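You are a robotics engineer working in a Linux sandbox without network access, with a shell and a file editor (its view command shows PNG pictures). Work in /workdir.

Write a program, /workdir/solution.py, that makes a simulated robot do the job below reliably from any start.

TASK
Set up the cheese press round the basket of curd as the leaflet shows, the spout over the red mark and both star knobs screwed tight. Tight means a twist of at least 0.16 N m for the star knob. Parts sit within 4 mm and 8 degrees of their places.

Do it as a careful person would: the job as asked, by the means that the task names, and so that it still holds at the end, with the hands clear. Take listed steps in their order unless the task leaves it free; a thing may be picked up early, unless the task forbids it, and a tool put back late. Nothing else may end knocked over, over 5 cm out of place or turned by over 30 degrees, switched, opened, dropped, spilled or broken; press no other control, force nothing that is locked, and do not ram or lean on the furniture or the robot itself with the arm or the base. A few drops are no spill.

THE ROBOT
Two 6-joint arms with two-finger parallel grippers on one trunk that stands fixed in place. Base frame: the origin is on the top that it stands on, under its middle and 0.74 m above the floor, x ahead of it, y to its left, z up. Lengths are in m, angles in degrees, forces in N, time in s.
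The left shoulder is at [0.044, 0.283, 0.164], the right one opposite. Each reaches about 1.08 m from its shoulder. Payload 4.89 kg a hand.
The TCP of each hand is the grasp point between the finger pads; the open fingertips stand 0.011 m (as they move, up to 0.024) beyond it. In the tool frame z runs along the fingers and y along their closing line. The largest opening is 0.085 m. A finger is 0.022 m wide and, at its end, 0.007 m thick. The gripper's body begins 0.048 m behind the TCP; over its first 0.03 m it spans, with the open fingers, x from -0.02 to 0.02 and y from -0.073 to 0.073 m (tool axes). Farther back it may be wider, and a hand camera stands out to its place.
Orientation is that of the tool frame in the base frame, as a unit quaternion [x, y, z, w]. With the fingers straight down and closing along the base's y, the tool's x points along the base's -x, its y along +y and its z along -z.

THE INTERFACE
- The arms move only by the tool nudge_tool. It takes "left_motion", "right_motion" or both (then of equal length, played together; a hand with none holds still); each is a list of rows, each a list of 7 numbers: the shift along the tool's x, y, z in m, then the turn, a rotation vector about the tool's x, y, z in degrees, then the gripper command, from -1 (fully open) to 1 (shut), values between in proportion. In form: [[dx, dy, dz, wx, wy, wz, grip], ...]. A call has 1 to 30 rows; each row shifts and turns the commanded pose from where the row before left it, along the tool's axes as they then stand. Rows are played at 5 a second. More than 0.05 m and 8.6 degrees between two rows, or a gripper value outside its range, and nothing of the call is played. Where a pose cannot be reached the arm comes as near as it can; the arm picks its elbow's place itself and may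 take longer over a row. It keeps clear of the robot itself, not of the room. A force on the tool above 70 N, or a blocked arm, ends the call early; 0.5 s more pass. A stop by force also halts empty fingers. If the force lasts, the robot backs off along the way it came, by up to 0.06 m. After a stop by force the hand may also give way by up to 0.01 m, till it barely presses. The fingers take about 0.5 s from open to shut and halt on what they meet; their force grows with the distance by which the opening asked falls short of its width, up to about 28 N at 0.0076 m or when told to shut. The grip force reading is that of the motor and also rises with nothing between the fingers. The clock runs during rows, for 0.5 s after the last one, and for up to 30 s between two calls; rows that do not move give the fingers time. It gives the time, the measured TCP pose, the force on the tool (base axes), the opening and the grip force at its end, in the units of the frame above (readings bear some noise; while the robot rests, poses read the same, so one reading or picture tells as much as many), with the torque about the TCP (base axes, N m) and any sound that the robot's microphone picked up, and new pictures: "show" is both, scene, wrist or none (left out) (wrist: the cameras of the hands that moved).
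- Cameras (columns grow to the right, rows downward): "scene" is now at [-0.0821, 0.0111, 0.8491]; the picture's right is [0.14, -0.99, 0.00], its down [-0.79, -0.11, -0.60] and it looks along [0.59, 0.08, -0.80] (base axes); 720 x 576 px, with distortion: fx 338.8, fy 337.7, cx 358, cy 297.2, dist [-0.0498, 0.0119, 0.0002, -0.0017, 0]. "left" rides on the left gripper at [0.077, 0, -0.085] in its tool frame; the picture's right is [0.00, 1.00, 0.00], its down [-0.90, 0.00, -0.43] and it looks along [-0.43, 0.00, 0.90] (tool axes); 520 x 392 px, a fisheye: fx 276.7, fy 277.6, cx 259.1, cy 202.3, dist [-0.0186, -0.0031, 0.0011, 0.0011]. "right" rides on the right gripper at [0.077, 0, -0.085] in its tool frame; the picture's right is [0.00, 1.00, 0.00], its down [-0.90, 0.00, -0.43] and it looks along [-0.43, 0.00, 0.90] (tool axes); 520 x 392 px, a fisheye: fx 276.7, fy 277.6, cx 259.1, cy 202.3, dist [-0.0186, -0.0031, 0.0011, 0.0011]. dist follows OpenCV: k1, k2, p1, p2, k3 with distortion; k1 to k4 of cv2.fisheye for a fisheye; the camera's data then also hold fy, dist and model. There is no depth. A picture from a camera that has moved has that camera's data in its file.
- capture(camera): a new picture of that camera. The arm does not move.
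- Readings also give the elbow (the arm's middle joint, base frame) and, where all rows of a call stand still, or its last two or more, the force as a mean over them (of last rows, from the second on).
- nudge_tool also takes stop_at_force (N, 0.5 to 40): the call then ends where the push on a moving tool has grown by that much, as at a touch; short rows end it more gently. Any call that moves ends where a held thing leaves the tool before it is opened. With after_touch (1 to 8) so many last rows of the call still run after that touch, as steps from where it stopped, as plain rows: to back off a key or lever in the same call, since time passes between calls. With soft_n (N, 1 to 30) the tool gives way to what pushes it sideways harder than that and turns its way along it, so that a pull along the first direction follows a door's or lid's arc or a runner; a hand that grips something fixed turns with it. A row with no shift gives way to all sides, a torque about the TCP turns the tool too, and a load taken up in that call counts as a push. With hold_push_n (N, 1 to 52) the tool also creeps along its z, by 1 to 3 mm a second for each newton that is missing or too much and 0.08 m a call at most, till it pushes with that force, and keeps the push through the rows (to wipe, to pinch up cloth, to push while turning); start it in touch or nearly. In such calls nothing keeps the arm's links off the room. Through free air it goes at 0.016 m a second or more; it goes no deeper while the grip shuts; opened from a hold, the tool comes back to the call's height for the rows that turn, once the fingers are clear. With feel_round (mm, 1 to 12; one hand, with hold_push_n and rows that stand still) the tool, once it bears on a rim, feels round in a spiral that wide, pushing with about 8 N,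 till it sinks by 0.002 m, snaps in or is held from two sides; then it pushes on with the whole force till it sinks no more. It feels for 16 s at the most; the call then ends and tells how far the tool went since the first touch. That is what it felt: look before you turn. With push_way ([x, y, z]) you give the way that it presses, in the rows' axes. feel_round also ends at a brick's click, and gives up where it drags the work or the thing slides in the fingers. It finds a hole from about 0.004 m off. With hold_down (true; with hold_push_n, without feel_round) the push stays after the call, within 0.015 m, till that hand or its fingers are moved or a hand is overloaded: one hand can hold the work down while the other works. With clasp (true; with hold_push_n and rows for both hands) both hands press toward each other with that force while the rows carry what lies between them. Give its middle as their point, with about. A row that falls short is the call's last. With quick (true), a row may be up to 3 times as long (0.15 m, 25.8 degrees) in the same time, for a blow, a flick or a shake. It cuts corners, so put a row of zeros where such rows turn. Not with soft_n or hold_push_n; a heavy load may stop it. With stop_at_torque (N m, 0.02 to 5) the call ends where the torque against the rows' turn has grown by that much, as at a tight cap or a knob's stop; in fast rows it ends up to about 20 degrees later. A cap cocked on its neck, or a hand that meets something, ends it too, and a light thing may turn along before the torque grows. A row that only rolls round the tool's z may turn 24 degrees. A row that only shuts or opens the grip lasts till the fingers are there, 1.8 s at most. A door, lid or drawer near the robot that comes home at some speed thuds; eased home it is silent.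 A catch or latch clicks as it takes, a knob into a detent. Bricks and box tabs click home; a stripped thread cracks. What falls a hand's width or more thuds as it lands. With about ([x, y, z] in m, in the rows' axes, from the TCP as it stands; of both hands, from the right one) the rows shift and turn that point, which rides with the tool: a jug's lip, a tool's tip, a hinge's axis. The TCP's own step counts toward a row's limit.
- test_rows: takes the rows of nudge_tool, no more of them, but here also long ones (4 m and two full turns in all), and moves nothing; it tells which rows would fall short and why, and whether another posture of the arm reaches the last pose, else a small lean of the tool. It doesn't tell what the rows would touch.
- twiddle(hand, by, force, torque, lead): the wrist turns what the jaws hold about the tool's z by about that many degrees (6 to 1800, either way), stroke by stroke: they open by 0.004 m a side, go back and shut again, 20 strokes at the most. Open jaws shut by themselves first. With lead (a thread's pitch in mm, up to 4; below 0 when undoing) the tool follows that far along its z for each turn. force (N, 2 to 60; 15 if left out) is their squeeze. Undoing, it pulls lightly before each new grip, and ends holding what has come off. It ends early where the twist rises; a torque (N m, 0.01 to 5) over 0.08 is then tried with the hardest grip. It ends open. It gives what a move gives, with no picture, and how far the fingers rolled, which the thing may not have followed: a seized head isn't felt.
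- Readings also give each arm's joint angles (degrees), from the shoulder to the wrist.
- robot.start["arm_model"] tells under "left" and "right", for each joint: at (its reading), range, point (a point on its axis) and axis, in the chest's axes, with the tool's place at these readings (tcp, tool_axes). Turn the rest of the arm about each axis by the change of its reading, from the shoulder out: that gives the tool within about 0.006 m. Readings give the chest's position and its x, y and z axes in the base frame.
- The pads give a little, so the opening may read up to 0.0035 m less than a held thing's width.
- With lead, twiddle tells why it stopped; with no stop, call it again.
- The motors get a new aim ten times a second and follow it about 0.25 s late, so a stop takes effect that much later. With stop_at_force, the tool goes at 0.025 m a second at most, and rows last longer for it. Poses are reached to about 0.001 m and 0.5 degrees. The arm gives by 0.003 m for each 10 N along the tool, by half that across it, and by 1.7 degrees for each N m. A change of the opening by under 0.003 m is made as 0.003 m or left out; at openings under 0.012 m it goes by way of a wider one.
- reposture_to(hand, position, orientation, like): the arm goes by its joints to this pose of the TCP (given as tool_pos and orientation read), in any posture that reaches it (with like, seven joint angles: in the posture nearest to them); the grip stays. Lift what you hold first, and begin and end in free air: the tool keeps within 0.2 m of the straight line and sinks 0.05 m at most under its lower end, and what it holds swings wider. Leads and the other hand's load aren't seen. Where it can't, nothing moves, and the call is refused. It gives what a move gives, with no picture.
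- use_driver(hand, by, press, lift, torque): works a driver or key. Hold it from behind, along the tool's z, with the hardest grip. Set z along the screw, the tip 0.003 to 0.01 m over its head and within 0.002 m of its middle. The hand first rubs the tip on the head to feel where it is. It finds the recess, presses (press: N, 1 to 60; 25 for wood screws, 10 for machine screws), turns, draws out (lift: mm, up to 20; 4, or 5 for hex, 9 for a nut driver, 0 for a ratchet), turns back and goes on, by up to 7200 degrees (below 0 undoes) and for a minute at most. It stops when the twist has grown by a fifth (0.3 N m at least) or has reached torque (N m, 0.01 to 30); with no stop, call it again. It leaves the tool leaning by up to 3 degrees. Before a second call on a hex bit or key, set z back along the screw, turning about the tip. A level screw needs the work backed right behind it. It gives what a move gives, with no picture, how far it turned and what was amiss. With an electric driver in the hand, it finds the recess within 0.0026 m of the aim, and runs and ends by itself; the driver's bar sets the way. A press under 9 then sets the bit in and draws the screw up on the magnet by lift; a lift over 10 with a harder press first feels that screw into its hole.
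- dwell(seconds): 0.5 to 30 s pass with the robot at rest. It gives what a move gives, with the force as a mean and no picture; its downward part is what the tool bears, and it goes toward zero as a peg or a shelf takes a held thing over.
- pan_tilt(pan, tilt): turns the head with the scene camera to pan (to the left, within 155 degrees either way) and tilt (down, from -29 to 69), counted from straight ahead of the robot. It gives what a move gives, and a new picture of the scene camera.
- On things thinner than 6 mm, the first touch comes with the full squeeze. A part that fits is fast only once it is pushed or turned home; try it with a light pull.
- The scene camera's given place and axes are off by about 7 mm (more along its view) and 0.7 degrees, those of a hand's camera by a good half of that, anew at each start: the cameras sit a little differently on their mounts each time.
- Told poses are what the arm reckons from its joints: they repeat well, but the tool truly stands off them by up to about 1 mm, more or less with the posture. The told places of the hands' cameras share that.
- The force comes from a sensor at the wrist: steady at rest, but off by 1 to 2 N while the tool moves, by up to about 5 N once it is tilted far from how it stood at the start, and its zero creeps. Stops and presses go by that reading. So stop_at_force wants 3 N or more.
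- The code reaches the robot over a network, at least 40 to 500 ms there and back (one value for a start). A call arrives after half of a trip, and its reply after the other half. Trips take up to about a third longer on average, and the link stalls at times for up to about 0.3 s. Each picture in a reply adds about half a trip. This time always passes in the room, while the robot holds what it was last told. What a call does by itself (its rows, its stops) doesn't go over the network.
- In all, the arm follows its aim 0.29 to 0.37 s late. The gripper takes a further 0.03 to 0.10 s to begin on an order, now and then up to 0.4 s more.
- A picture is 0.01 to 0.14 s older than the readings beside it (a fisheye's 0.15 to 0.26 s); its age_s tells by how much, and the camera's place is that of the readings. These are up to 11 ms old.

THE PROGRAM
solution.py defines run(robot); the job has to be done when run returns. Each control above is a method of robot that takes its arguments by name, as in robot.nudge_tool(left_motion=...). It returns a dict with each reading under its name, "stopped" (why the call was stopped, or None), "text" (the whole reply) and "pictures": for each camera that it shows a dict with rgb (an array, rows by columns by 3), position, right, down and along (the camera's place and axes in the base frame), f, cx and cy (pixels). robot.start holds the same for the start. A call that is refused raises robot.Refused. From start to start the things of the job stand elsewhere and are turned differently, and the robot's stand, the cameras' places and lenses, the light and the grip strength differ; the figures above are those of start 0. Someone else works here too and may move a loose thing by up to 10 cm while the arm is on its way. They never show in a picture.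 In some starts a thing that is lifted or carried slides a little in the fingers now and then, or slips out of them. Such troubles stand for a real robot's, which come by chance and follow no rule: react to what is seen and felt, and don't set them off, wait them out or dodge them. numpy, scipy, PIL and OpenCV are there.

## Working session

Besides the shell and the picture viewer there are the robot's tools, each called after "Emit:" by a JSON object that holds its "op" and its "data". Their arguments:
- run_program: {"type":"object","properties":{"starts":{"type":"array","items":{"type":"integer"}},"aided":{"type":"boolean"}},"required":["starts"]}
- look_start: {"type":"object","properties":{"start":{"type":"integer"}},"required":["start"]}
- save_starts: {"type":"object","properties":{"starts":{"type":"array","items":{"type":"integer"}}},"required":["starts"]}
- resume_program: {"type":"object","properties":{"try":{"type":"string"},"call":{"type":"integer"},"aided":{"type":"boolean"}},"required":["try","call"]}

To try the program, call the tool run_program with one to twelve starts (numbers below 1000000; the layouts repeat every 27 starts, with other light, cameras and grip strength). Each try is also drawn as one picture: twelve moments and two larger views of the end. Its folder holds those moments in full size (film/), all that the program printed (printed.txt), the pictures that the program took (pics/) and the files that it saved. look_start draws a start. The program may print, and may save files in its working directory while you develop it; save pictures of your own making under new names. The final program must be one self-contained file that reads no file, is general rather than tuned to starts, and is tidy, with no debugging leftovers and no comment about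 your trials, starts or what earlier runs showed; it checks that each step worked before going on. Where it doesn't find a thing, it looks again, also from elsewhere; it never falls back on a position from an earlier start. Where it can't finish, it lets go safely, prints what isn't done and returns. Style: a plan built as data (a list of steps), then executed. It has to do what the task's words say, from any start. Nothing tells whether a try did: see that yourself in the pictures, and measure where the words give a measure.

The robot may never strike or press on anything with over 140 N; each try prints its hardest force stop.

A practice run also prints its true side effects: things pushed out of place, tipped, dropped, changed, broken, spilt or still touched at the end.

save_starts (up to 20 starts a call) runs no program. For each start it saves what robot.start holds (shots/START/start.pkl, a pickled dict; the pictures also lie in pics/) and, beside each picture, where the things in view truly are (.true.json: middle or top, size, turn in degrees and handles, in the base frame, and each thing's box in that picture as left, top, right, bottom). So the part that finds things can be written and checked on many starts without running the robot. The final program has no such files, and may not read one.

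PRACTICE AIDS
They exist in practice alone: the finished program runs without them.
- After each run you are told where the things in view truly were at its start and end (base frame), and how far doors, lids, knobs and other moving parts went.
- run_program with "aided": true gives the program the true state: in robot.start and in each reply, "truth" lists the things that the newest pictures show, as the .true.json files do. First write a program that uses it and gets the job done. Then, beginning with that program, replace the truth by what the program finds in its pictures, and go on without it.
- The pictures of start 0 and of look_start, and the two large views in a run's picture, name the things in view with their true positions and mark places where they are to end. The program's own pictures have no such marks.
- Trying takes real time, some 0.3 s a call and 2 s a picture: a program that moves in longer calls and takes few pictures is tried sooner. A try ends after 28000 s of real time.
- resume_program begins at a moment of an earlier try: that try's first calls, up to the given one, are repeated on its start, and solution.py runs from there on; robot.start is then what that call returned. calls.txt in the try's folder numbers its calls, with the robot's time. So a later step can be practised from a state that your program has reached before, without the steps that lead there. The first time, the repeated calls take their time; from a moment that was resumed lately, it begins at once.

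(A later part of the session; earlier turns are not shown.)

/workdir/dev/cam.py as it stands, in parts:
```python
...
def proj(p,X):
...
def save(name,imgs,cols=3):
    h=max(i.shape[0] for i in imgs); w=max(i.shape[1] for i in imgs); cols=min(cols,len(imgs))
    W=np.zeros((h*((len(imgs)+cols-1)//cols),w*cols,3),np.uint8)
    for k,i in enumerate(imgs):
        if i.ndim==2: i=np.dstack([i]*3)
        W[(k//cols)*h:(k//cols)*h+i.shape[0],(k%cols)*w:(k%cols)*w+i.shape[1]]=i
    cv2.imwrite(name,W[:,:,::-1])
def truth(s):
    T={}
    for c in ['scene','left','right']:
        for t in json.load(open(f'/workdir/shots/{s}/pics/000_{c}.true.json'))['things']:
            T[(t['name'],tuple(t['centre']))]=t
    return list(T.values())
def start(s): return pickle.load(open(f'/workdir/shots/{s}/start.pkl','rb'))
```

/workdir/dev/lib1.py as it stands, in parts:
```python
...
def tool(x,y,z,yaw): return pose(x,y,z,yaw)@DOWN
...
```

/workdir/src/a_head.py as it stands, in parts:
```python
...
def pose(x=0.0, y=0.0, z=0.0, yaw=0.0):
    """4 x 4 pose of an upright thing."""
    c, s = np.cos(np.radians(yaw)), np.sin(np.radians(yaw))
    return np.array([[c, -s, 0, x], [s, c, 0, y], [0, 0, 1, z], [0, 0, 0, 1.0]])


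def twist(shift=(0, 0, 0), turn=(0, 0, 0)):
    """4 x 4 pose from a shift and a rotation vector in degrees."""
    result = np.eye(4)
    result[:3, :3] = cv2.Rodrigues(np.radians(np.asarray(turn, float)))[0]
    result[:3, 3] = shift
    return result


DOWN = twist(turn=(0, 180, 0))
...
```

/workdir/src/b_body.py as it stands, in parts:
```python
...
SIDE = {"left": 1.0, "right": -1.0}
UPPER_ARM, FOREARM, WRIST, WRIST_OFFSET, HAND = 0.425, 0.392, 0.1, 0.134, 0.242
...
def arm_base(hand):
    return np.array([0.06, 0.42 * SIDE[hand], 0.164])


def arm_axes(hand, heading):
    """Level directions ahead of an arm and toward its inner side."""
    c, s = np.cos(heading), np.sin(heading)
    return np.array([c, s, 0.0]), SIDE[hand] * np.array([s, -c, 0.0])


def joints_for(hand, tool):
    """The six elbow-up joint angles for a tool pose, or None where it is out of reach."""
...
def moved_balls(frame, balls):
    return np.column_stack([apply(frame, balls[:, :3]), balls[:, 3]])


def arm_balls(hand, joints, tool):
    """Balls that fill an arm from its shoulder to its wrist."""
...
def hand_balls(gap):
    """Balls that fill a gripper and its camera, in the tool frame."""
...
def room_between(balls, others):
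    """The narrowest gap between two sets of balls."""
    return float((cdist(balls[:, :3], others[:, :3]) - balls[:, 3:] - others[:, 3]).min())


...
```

```bash
cd /workdir/dev; python -c "
from cam import *
for s in range(27):
    T=truth(s); g=lambda n:[t for t in T if n in t['name']]
    S=start(s)
    print(s,[(t['centre'][:2],t['yaw']) for t in g('leaflet')+g('base')],len(T),S['left_tool_pos'],S['right_tool_pos'],S['left_joint angles'][:2],S['right_joint angles'][:2])
save('/workdir/m.png',[start(s)['pictures']['scene']['rgb'] for s in (1,2,4,5,25,13)],3)
"; ls ../shots
```

```text
0 [([0.202, 0.122], 101.0), ([0.482, 0.093], 92.0)] 13 [0.4072, 0.2441, 0.3474] [0.6539, -0.282, 0.2725] [6.7, -17.3] [0.4, 14.6]
1 [([0.213, 0.244], 46.0), ([0.415, -0.006], 36.0)] 12 [0.4929, 0.267, 0.3456] [0.6532, -0.2821, 0.2721] [2.5, -7.1] [0.4, 14.6]
2 [([0.155, 0.244], 49.0), ([0.379, 0.037], 50.0)] 12 [0.3317, 0.2025, 0.3601] [0.6533, -0.2819, 0.2719] [16.1, -23.3] [0.4, 14.6]
3 [([0.172, 0.257], 48.0), ([0.342, 0.04], 45.0)] 12 [0.4225, 0.2167, 0.3488] [0.6533, -0.2821, 0.2721] [10.5, -13.4] [0.4, 14.6]
4 [([0.423, -0.005], 47.0)] 11 [0.6188, 0.2471, 0.3291] [0.6532, -0.2821, 0.2724] [3.9, 10.4] [0.4, 14.6]
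5 [([0.205, 0.231], 47.0), ([0.392, 0.026], 57.0)] 12 [0.5207, 0.2088, 0.3267] [0.6534, -0.2823, 0.2717] [9.3, -0.3] [0.4, 14.6]
6 [([0.214, 0.234], 46.0), ([0.379, 0.035], 40.0)] 12 [0.5361, 0.2683, 0.2541] [0.653, -0.282, 0.2719] [2.1, 0.1] [0.4, 14.6]
7 [([0.165, 0.223], 45.0), ([0.333, 0.012], 27.0)] 12 [0.5077, 0.2382, 0.3342] [0.6353, -0.1352, 0.2721] [6.0, -3.7] [14.3, 19.1]
8 [([0.229, 0.125], 99.0), ([0.549, 0.11], 102.0)] 13 [0.441, 0.3471, 0.3143] [0.5523, -0.0948, 0.2565] [-9.3, -17.5] [20.3, 12.4]
9 [([0.171, 0.223], 43.0), ([0.343, -0.009], 47.0)] 12 [0.52, 0.2106, 0.3279] [0.4959, -0.2621, 0.3486] [9.1, -0.6] [3.1, -6.6]
10 [([0.505, 0.087], 94.0)] 12 [0.5389, 0.3655, 0.3388] [0.5388, -0.1557, 0.2994] [-9.7, -3.9] [14.7, 5.5]
11 [([0.168, 0.247], 42.0), ([0.386, 0.051], 40.0)] 12 [0.3333, 0.1998, 0.2296] [0.6531, -0.2818, 0.2716] [16.4, -21.8] [0.4, 14.6]
12 [([0.163, 0.229], 43.0), ([0.374, 0.039], 48.0)] 13 [0.4267, 0.2082, 0.3383] [0.5434, -0.1414, 0.2636] [11.6, -12.2] [16.1, 7.8]
13 [([0.216, 0.078], 97.0), ([0.518, 0.084], 85.0)] 13 [0.4678, 0.3095, 0.2912] [0.5488, -0.1163, 0.2586] [-3.4, -12.1] [18.4, 10.3]
14 [([0.173, 0.224], 44.0), ([0.363, 0.032], 47.0)] 12 [0.4903, 0.2725, 0.356] [0.5123, -0.2288, 0.3376] [1.8, -7.7] [7.1, -2.6]
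15 [([0.177, 0.257], 43.0), ([0.346, 0.067], 44.0)] 11 [0.3736, 0.2017, 0.4338] [0.653, -0.2821, 0.2717] [14.3, -16.4] [0.4, 14.6]
16 [([0.214, 0.051], 97.0), ([0.496, 0.09], 92.0)] 13 [0.5022, 0.2492, 0.3006] [0.5378, -0.1596, 0.2622] [4.7, -4.8] [14.3, 6.0]
17 [([0.191, 0.226], 47.0), ([0.379, 0.013], 50.0)] 12 [0.4093, 0.2393, 0.308] [0.6179, -0.2033, 0.269] [7.4, -16.7] [8.3, 13.2]
18 [([0.199, 0.229], 42.0), ([0.399, -0.014], 45.0)] 12 [0.5267, 0.1934, 0.3337] [0.6534, -0.2822, 0.2713] [10.9, 1.3] [0.4, 14.7]
19 [([0.227, 0.067], 91.0), ([0.482, 0.092], 103.0)] 13 [0.4814, 0.2883, 0.3551] [0.5301, -0.1846, 0.2679] [-0.3, -9.6] [11.9, 3.3]
20 [([0.165, 0.257], 55.0), ([0.355, 0.025], 32.0)] 12 [0.4327, 0.1934, 0.2846] [0.6353, -0.1357, 0.2717] [13.4, -9.8] [14.3, 19.1]
21 [([0.166, 0.257], 49.0), ([0.353, 0.045], 48.0)] 12 [0.3309, 0.2035, 0.2298] [0.6534, -0.2817, 0.2726] [15.9, -22.5] [0.4, 14.5]
22 [([0.151, 0.241], 53.0), ([0.321, 0.06], 31.0)] 12 [0.4199, 0.2217, 0.2635] [0.6535, -0.282, 0.272] [9.9, -13.3] [0.4, 14.6]
23 [([0.185, 0.226], 45.0), ([0.424, -0.002], 47.0)] 12 [0.5605, 0.2612, 0.2816] [0.6489, -0.197, 0.2715] [2.8, 2.8] [8.5, 17.3]
24 [([0.172, 0.261], 52.0), ([0.366, 0.048], 36.0)] 12 [0.413, 0.2354, 0.3456] [0.6541, -0.283, 0.2719] [8.0, -15.9] [0.4, 14.6]
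25 [([0.533, -0.333], 79.0)] 11 [0.5611, -0.0061, 0.3104] [0.2561, -0.8761, 0.3716] [28.6, 20.9] [128.9, -77.3]
26 [([0.197, 0.064], 100.0), ([0.514, 0.093], 97.0)] 13 [0.4286, 0.2043, 0.3523] [0.5367, -0.1634, 0.3058] [12.0, -11.7] [14.0, 4.6]
0
1
10
11
12
13
14
15
16
17
18
19
2
20
21
22
23
24
25
26
3
4
5
6
7
8
9
```

View /workdir/m.png

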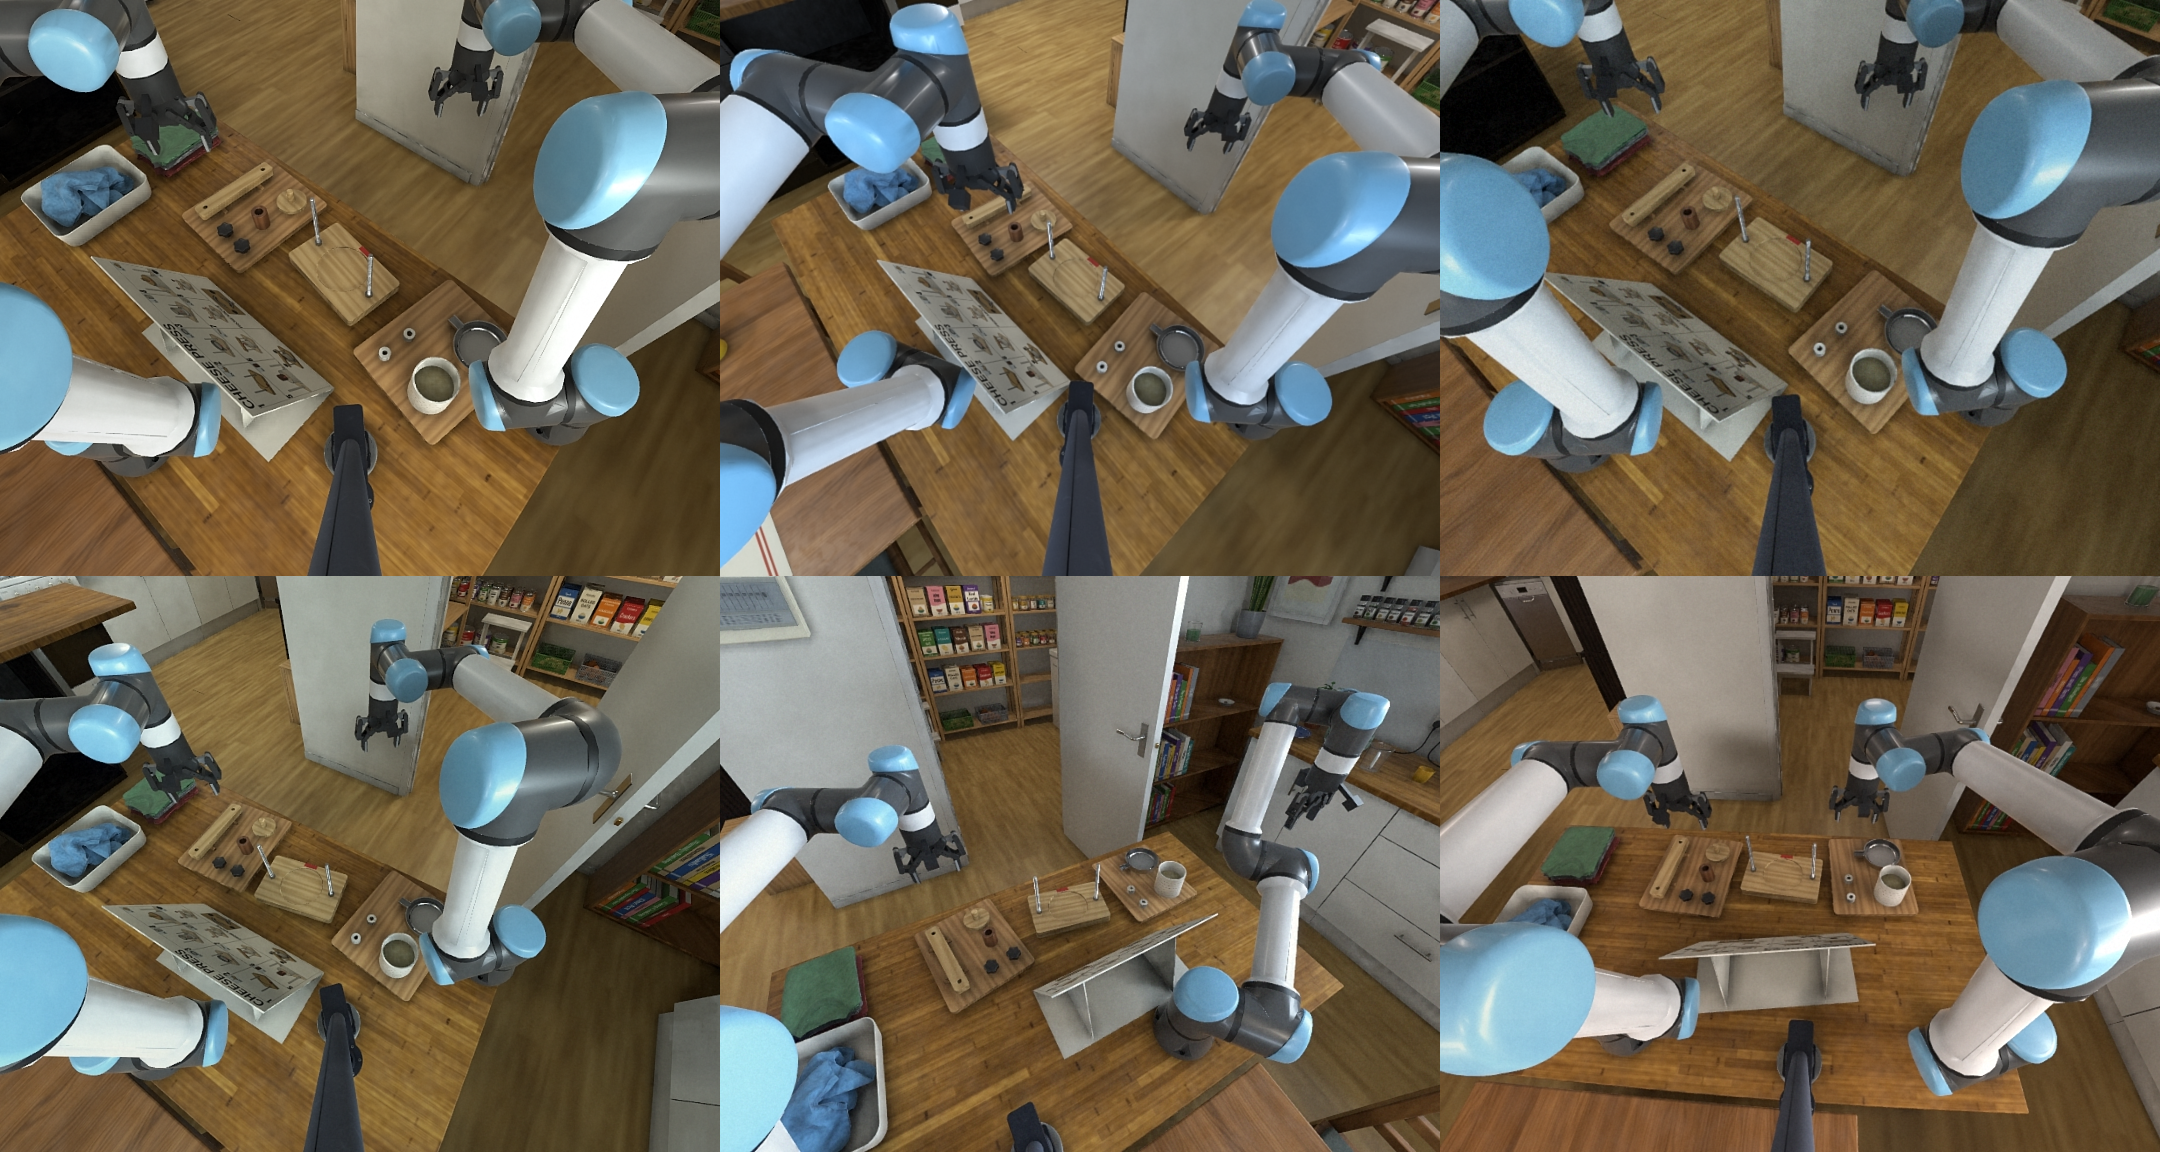

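```bash
cd /workdir/dev; cat > t8.py <<'EOF'
exec(open('../src/a_head.py').read()+open('../src/b_body.py').read())
from cam import truth,start
def leaf():
    u,v=np.meshgrid(np.linspace(-.21,.21,29),np.linspace(0,1,16))
    P=np.c_[u.ravel(),-0.0965+0.146*v.ravel(),0.263*v.ravel(),np.full(u.size,.002)]
    return P
LB=leaf()
def clear(h,T,L):
    q=joints_for(h,T)
    if q is None: return -1
    return room_between(np.vstack([arm_balls(h,q,T),moved_balls(T,hand_balls(.04))]),moved_balls(L,LB))
for s in range(27):
    T=truth(s); g=lambda n:[t for t in T if n in t['name']]
    if not g('leaflet'): continue
    lf=g('leaflet')[0]; L=pose(*lf['centre'][:2],0,lf['yaw']); b=g('base')[0]; Pp=pose(*b['centre'][:2],0,b['yaw'])
    out=[]
    for n,z in (('disc',.0645),('block',.07),('bar',.049),('knob',.046)):
        for t in g(n):
            o=n[:4]
            for p in ((0,) if n=='knob' else (0,20,35)):
                r=[]
                for h in SIDE:
                    ys=(t['yaw'],t['yaw']+180) if n=='bar' else range(0,360,30)
                    r.append(max(min(clear(h,pose(*t['centre'][:2],zz,y)@DOWN@twist(turn=(0,sg*p,0)),L) for zz in (z,.15)) for y in ys for sg in (1,-1)))
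                o+=' '+'/'.join('  -' if x<-.5 else '%3d'%(x*1000) for x in r)
            out.append(o)
    print('%2d'%s,' |'.join(out))
EOF
python t8.py
```

```text
 0 disc -49/  - -33/ -8 -25/ 18 |bloc -26/  0  -7/ 69   0/ 81 |bar -45/  - -45/  - -46/  - |knob  -4/ 85 |knob -21/ 46
 1 disc   3/283  13/278  13/275 |bloc  17/188  28/184  29/181 |bar -12/  - -11/  - -16/  - |knob  24/ 96 |knob  10/116
 2 disc -19/271  -7/266  -6/263 |bloc -12/178   1/173   7/171 |bar -42/  - -43/  - -44/  - |knob  -7/ 85 |knob -24/111
 3 disc -15/264  -4/259  -3/257 |bloc  -5/168   9/164  14/162 |bar -35/  - -39/  - -43/  - |knob   3/ 81 |knob -15/ 89
 5 disc   3/273  14/282  14/278 |bloc  22/201  34/196  35/194 |bar  -5/  -  -4/  - -11/  - |knob  34/112 |knob  19/120
 6 disc  19/251  30/246  30/243 |bloc  34/155  46/151  48/149 |bar   3/  -   3/  -  -3/  - |knob  18/ 67 |knob  26/ 79
 7 disc  -4/280   7/274   7/267 |bloc  10/194  22/189  23/187 |bar -20/235 -22/238 -29/236 |knob  17/102 |knob   0/122
 8 disc -19/  -  -3/ -5   0/ 22 |bloc   1/  -  20/ 70  27/ 85 |bar -36/  - -40/  - -46/  - |knob  22/ 84 |knob   1/ 10
 9 disc   2/273  14/268  14/265 |bloc  19/177  32/172  34/170 |bar  -9/203 -12/198 -20/195 |knob  30/ 91 |knob  13/ 91
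11 disc -20/243 -10/238 -10/235 |bloc -12/154  -1/149   3/147 |bar -38/  - -40/  - -45/  - |knob  -8/ 61 |knob -22/ 96
12 disc -17/287  -6/280  -5/274 |bloc  -4/197   6/192   8/190 |bar -29/  - -31/  - -36/  - |knob   2/104 |knob -11/132
13 disc -16/  -   0/ 29   4/ 43 |bloc   3/ 32  22/ 80  30/ 81 |bar -30/  - -29/  - -27/  - |knob  22/ 89 |knob  -1/ 44
14 disc  -5/284   5/274   6/269 |bloc  10/192  21/187  22/185 |bar -18/  - -19/  - -25/  - |knob  18/100 |knob   2/116
15 disc -18/262  -9/257  -7/254 |bloc  -8/166   4/162   7/160 |bar -35/  - -37/  - -42/  - |knob  -1/ 79 |knob -16/ 87
16 disc -12/  -  -4/  1  -2/ 21 |bloc   5/ 15  20/ 64  26/ 74 |bar  -8/  -  -7/  -  -6/  - |knob  24/ 77 |knob   8/ 45
17 disc  -3/270   7/280   7/276 |bloc  14/214  26/209  27/207 |bar -13/  - -12/  - -18/  - |knob  26/124 |knob  11/134
18 disc   6/271  16/266  15/264 |bloc  22/176  33/171  34/169 |bar  -6/214  -4/209 -10/207 |knob  31/ 89 |knob  16/ 98
19 disc   1/  -  15/-22  19/  4 |bloc  24/  -  42/ 48  48/ 61 |bar  -7/  -  -8/  -  -9/  - |knob  44/ 60 |knob  25/ 19
20 disc -15/287  -4/295  -1/291 |bloc  -7/215   7/210  11/208 |bar -41/  - -42/  - -46/245 |knob  -2/122 |knob -20/143
21 disc -19/274  -8/269  -7/266 |bloc -14/181   0/177   4/175 |bar -44/  - -43/  - -45/231 |knob -11/ 88 |knob -27/114
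22 disc -21/276 -10/284  -8/276 |bloc -13/211   0/206   5/204 |bar -42/  - -46/  - -42/  - |knob  -7/118 |knob -24/139
23 disc  -3/278   6/277   6/272 |bloc  12/197  23/193  24/190 |bar -15/  - -14/  - -19/  - |knob  21/105 |knob   6/119
24 disc -18/290  -7/288  -5/285 |bloc  -7/196   6/191  11/189 |bar -38/  - -42/  - -45/  - |knob   0/106 |knob -18/118
26 disc -29/  - -25/-14 -23/  8 |bloc -23/-11 -11/ 54  -5/ 66 |bar -24/  - -23/  - -24/  - |knob  -8/ 66 |knob -22/ 26
```

```bash
cd /workdir/dev; cat > t9.py <<'EOF'
exec(open('../src/a_head.py').read()+open('../src/b_body.py').read())
import pickle
u,v=np.meshgrid(np.linspace(-.21,.21,85),np.linspace(0,1,40))
LB=np.c_[u.ravel(),-0.0965+0.146*v.ravel(),0.263*v.ravel(),np.full(u.size,.0)]
def rep(T,L):
    q=joints_for('left',T); b=arm_balls('left',q,T); P=moved_balls(L,LB)
    D=cdist(b[:,:3],P[:,:3]); 
    print(q.round(1),'housing axis %.1f'%(D[:6].min()*1000),'upper axis %.1f'%(D[6:26].min()*1000),LB[D[6:26].min(0).argmin()].round(3))
for r in pickle.load(open('../runs/010_start19/out.pkl','rb')):
    print(r['tag'],[(t['centre'],t['yaw'],t['tilt']) for t in r['truth'] if 'leaf' in t['name']])
for L in (pose(.227,.067,0,91),pose(.237,.071,0,89)):
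    for z in (.049,.15,.27): rep(pose(.532,.476,z)@DOWN,L)
    rep(pose(.628,.354,.065)@DOWN,L)
rep(pose(.3,.55,.38,40)@DOWN,pose(.252,.079,0,85))
EOF
python t9.py; python - <<'EOF'
import pickle,pprint
s=pickle.load(open('/workdir/shots/19/start.pkl','rb')); pprint.pprint(s['arm_model']['left'],width=170); print(s.keys())
EOF
```

```text
pan [([0.227, 0.067, 0.133], 91.0, 0)]
pan [([0.227, 0.067, 0.133], 91.0, 0)]
pan done [([0.227, 0.067, 0.133], 91.0, 0)]
basket [([0.227, 0.067, 0.133], 91.0, 0)]
basket done [([0.227, 0.067, 0.133], 91.0, 0)]
disc hover [([0.227, 0.067, 0.133], 91.0, 0)]
disc grip [([0.227, 0.067, 0.133], 91.0, 0)]
disc lifted [([0.227, 0.067, 0.133], 91.0, 0)]
disc above [([0.227, 0.067, 0.133], 91.0, 0)]
disc pre [([0.227, 0.067, 0.133], 91.0, 0)]
disc set [([0.227, 0.067, 0.133], 91.0, 0)]
disc done [([0.227, 0.067, 0.133], 91.0, 0)]
block hover [([0.227, 0.067, 0.133], 91.0, 0)]
block grip [([0.227, 0.067, 0.133], 91.0, 0)]
block lifted [([0.227, 0.067, 0.133], 91.0, 0)]
block above [([0.227, 0.067, 0.133], 91.0, 0)]
block pre [([0.227, 0.067, 0.133], 91.0, 0)]
block set [([0.227, 0.067, 0.133], 91.0, 0)]
block done [([0.227, 0.067, 0.133], 91.0, 0)]
bar hover []
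bar grip []
bar lifted []
bar above [([0.237, 0.071, 0.133], 89.0, 0)]
bar pre [([0.237, 0.071, 0.133], 89.0, 0)]
[-23.1  12.3 125.1 137.3  90.  -23.1] housing axis 93.3 upper axis 47.2 [0.21  0.049 0.263 0.   ]
[-23.1   2.3 117.8 120.1  90.  -23.1] housing axis 93.3 upper axis 60.0 [0.21  0.049 0.263 0.   ]
[-23.1  -3.8 105.  101.2  90.  -23.1] housing axis 93.3 upper axis 67.5 [0.21  0.049 0.263 0.   ]
[ -6.9  21.5 108.5 130.1  90.   -6.9] housing axis 131.1 upper axis 56.3 [0.21  0.049 0.263 0.   ]
[-23.1  12.3 125.1 137.3  90.  -23.1] housing axis 108.3 upper axis 59.7 [0.21  0.049 0.263 0.   ]
[-23.1   2.3 117.8 120.1  90.  -23.1] housing axis 108.3 upper axis 75.1 [0.21  0.049 0.263 0.   ]
[-23.1  -3.8 105.  101.2  90.  -23.1] housing axis 108.3 upper axis 83.5 [0.21  0.049 0.263 0.   ]
[ -6.9  21.5 108.5 130.1  90.   -6.9] housing axis 145.8 upper axis 70.9 [0.21  0.049 0.263 0.   ]
[-57.8 -34.3 108.5  74.2  90.  -17.8] housing axis 85.5 upper axis 76.1 [0.21  0.049 0.263 0.   ]
{'at': [-0.28, -9.6, 0.0, 97.53, 87.98, 90.03, -0.27],
 'axis': [[0.0, 0.0, -1.0], [-0.005, 1.0, 0.0], [0.0, 0.0, 0.0], [-0.005, 1.0, 0.0], [0.005, -1.0, 0.0], [1.0, 0.005, 0.0008], [-0.0008, -0.0006, 1.0]],
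 'point': [[0.06, 0.42, 0.0],
           [0.0607, 0.282, 0.0],
           [0.0607, 0.282, 0.0],
           [-0.0108, 0.4126, 0.4191],
           [0.3809, 0.4146, 0.4332],
           [0.3815, 0.2876, 0.4332],
           [0.4816, 0.2881, 0.3333]],
 'range': [[-170.0, 170.0], [-95.0, 112.0], [0.0, 0.0], [2.0, 164.0], [-66.0, 273.0], [-170.0, 170.0], [-175.0, 175.0]],
 'slides': [False, False, False, False, False, False, False],
 'tcp': [0.4817, 0.2882, 0.1912],
 'tool_axes': [[-1.0, -0.0002, -0.0008], [-0.0002, 1.0, 0.0006], [0.0008, 0.0006, -1.0]]}
dict_keys(['stopped', 'text', 'time', 'left_tool_pos', 'left_orientation', 'left_wrist_force', 'left_moment', 'left_finger_gap', 'left_grip_force', 'left_joint angles', 'left_elbow', 'right_tool_pos', 'right_orientation', 'right_wrist_force', 'right_moment', 'right_finger_gap', 'right_grip_force', 'right_joint angles', 'right_elbow', 'chest position', 'chest axes', 'head pan, tilt', 'pictures', 'arm_model'])
```

```bash
cd /workdir/dev; cat > t10.py <<'EOF'
exec(open('../src/a_head.py').read()+open('../src/b_body.py').read())
from cam import truth,start
def D(hand,tool):
    side, along = SIDE[hand], tool[:3, 2]
    wrist = tool[:3, 3] - HAND * along - arm_base(hand)
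    radius = np.hypot(wrist[0], wrist[1])
    heading = np.arctan2(wrist[1], wrist[0]) + side * np.arcsin(WRIST_OFFSET / radius)
    ahead, inward = arm_axes(hand, heading)
    link = side * np.cross(inward, along); link /= np.linalg.norm(link)
    return np.hypot((wrist - WRIST * link) @ ahead, wrist[2] - WRIST * link[2])
for s in range(27):
    T=truth(s); g=lambda n:[t for t in T if n in t['name']]
    if not g('bar'): print(s,'no bar'); continue
    t=g('bar')[0]; F=pose(*t['centre'][:2],0,t['yaw'])
    o=[]
    for roll in (0,5,10,20):
        o.append(min(D('right',F@pose(0,0,.049)@DOWN@twist(turn=(sg*roll,0,0))) for sg in (1,-1)))
    o2=[min(D('right',F@pose(sx*x,0,.049)@DOWN@twist(turn=(0,sg*p,0))) for sg in (1,-1) for sx in (1,-1)) for x,p in ((0,15),(0,30),(0,45),(.03,0),(.09,0))]
    print(s,t['centre'],t['yaw'],'roll',np.round((np.array(o)-.8155)*1000),'pitch15,30,45/off 3,9',np.round((np.array(o2)-.8155)*1000))
EOF
python t10.py
```

```text
0 [0.525, 0.459, 0.034] -170.0 roll [79. 62. 45. 13.] pitch15,30,45/off 3,9 [ 40.   8. -11.  61.  26.]
1 [0.684, 0.268, 0.034] 131.0 roll [ 13.  -9. -30. -69.] pitch15,30,45/off 3,9 [ 7.  4.  5. 10.  7.]
2 [0.622, 0.304, 0.034] 132.0 roll [  1. -21. -42. -81.] pitch15,30,45/off 3,9 [ -9. -16. -19.  -4. -10.]
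3 [0.601, 0.303, 0.034] 140.0 roll [-12. -35. -56. -96.] pitch15,30,45/off 3,9 [-14. -13.  -8. -14. -13.]
4 [0.665, 0.288, 0.034] 137.0 roll [ 16.  -6. -28. -67.] pitch15,30,45/off 3,9 [15. 17. 22. 15. 16.]
5 [0.67, 0.266, 0.034] 140.0 roll [  3. -20. -41. -81.] pitch15,30,45/off 3,9 [1. 2. 6. 2. 4.]
6 [0.638, 0.269, 0.034] 135.0 roll [-16. -38. -60. -99.] pitch15,30,45/off 3,9 [-20. -21. -18. -18. -19.]
7 [0.642, 0.24, 0.034] 131.0 roll [ -35.  -57.  -79. -118.] pitch15,30,45/off 3,9 [-42. -46. -46. -39. -43.]
8 [0.548, 0.471, 0.034] -178.0 roll [100.  81.  63.  29.] pitch15,30,45/off 3,9 [68. 42. 26. 85. 58.]
9 [0.606, 0.234, 0.034] 138.0 roll [ -63.  -86. -107. -147.] pitch15,30,45/off 3,9 [-64. -61. -54. -64. -62.]
10 [0.531, 0.465, 0.034] 175.0 roll [87. 67. 47. 10.] pitch15,30,45/off 3,9 [62. 42. 30. 76. 55.]
11 [0.629, 0.316, 0.034] 134.0 roll [ 15.  -7. -28. -68.] pitch15,30,45/off 3,9 [ 7.  2.  1. 11.  6.]
12 [0.66, 0.275, 0.034] 134.0 roll [  3. -19. -41. -80.] pitch15,30,45/off 3,9 [-1. -3. -0.  1. -1.]
13 [0.528, 0.449, 0.034] 175.0 roll [72. 51. 32. -5.] pitch15,30,45/off 3,9 [46. 26. 14. 60. 40.]
14 [0.65, 0.255, 0.034] 135.0 roll [ -19.  -41.  -62. -102.] pitch15,30,45/off 3,9 [-21. -21. -16. -20. -20.]
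15 [0.619, 0.288, 0.034] 137.0 roll [-13. -35. -57. -97.] pitch15,30,45/off 3,9 [-17. -18. -14. -15. -16.]
16 [0.539, 0.44, 0.034] -176.0 roll [69. 50. 33. -1.] pitch15,30,45/off 3,9 [ 34.   6. -11.  53.  23.]
17 [0.678, 0.265, 0.034] 140.0 roll [  7. -15. -36. -76.] pitch15,30,45/off 3,9 [5. 6. 9. 7. 8.]
18 [0.651, 0.243, 0.034] 135.0 roll [ -27.  -49.  -71. -111.] pitch15,30,45/off 3,9 [-29. -28. -23. -28. -28.]
19 [0.532, 0.475, 0.034] -175.0 roll [96. 78. 60. 26.] pitch15,30,45/off 3,9 [62. 34. 17. 80. 51.]
20 [0.631, 0.281, 0.034] 131.0 roll [-11. -33. -54. -94.] pitch15,30,45/off 3,9 [-21. -27. -30. -16. -22.]
21 [0.635, 0.298, 0.034] 128.0 roll [  4. -17. -38. -77.] pitch15,30,45/off 3,9 [ -9. -20. -26.  -2. -12.]
22 [0.636, 0.292, 0.034] 132.0 roll [  0. -21. -43. -82.] pitch15,30,45/off 3,9 [ -8. -14. -16.  -4.  -9.]
23 [0.666, 0.268, 0.034] 137.0 roll [  1. -21. -42. -82.] pitch15,30,45/off 3,9 [ 1.  4. 11.  1.  3.]
24 [0.622, 0.303, 0.034] 138.0 roll [  0. -22. -43. -83.] pitch15,30,45/off 3,9 [-3. -3.  1. -1. -2.]
25 [0.517, 0.059, 0.034] -171.0 roll [-253. -266. -279. -304.] pitch15,30,45/off 3,9 [-305. -348. -373. -276. -321.]
26 [0.532, 0.462, 0.034] -175.0 roll [85. 66. 49. 15.] pitch15,30,45/off 3,9 [50. 22.  5. 69. 39.]
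```

```bash
cd /workdir/dev; python -c "
from cam import *
P=pickle.load(open('P19.pkl','rb'))
def z(i,c,w=70,s=4):
    u,v=proj(P[i],np.array(c))[0].astype(int); a=cv2.getRectSubPix(P[i]['rgb'],(2*w,2*w),(float(u),float(v))); return cv2.resize(a,(480,480),interpolation=cv2.INTER_CUBIC)
save('/workdir/m.png',[z(26,(.62,-.24,.03),90),z(29,(.62,-.22,.03),130),z(30,(.612,-.17,.03),130),z(31,(.612,-.17,.03),130),z(13,(.628,.353,.03),70),z(15,(.628,.353,.03),70),z(17,(.44,.377,.03),50),z(18,(.44,.377,.03),50),z(37,(.443,-.149,.03),50),z(10,(.528,.345,.05),60),z(33,(.472,-.268,.09),90),z(0,(.482,.092,.03),130)],4)
"
```

```text
(no output)
```

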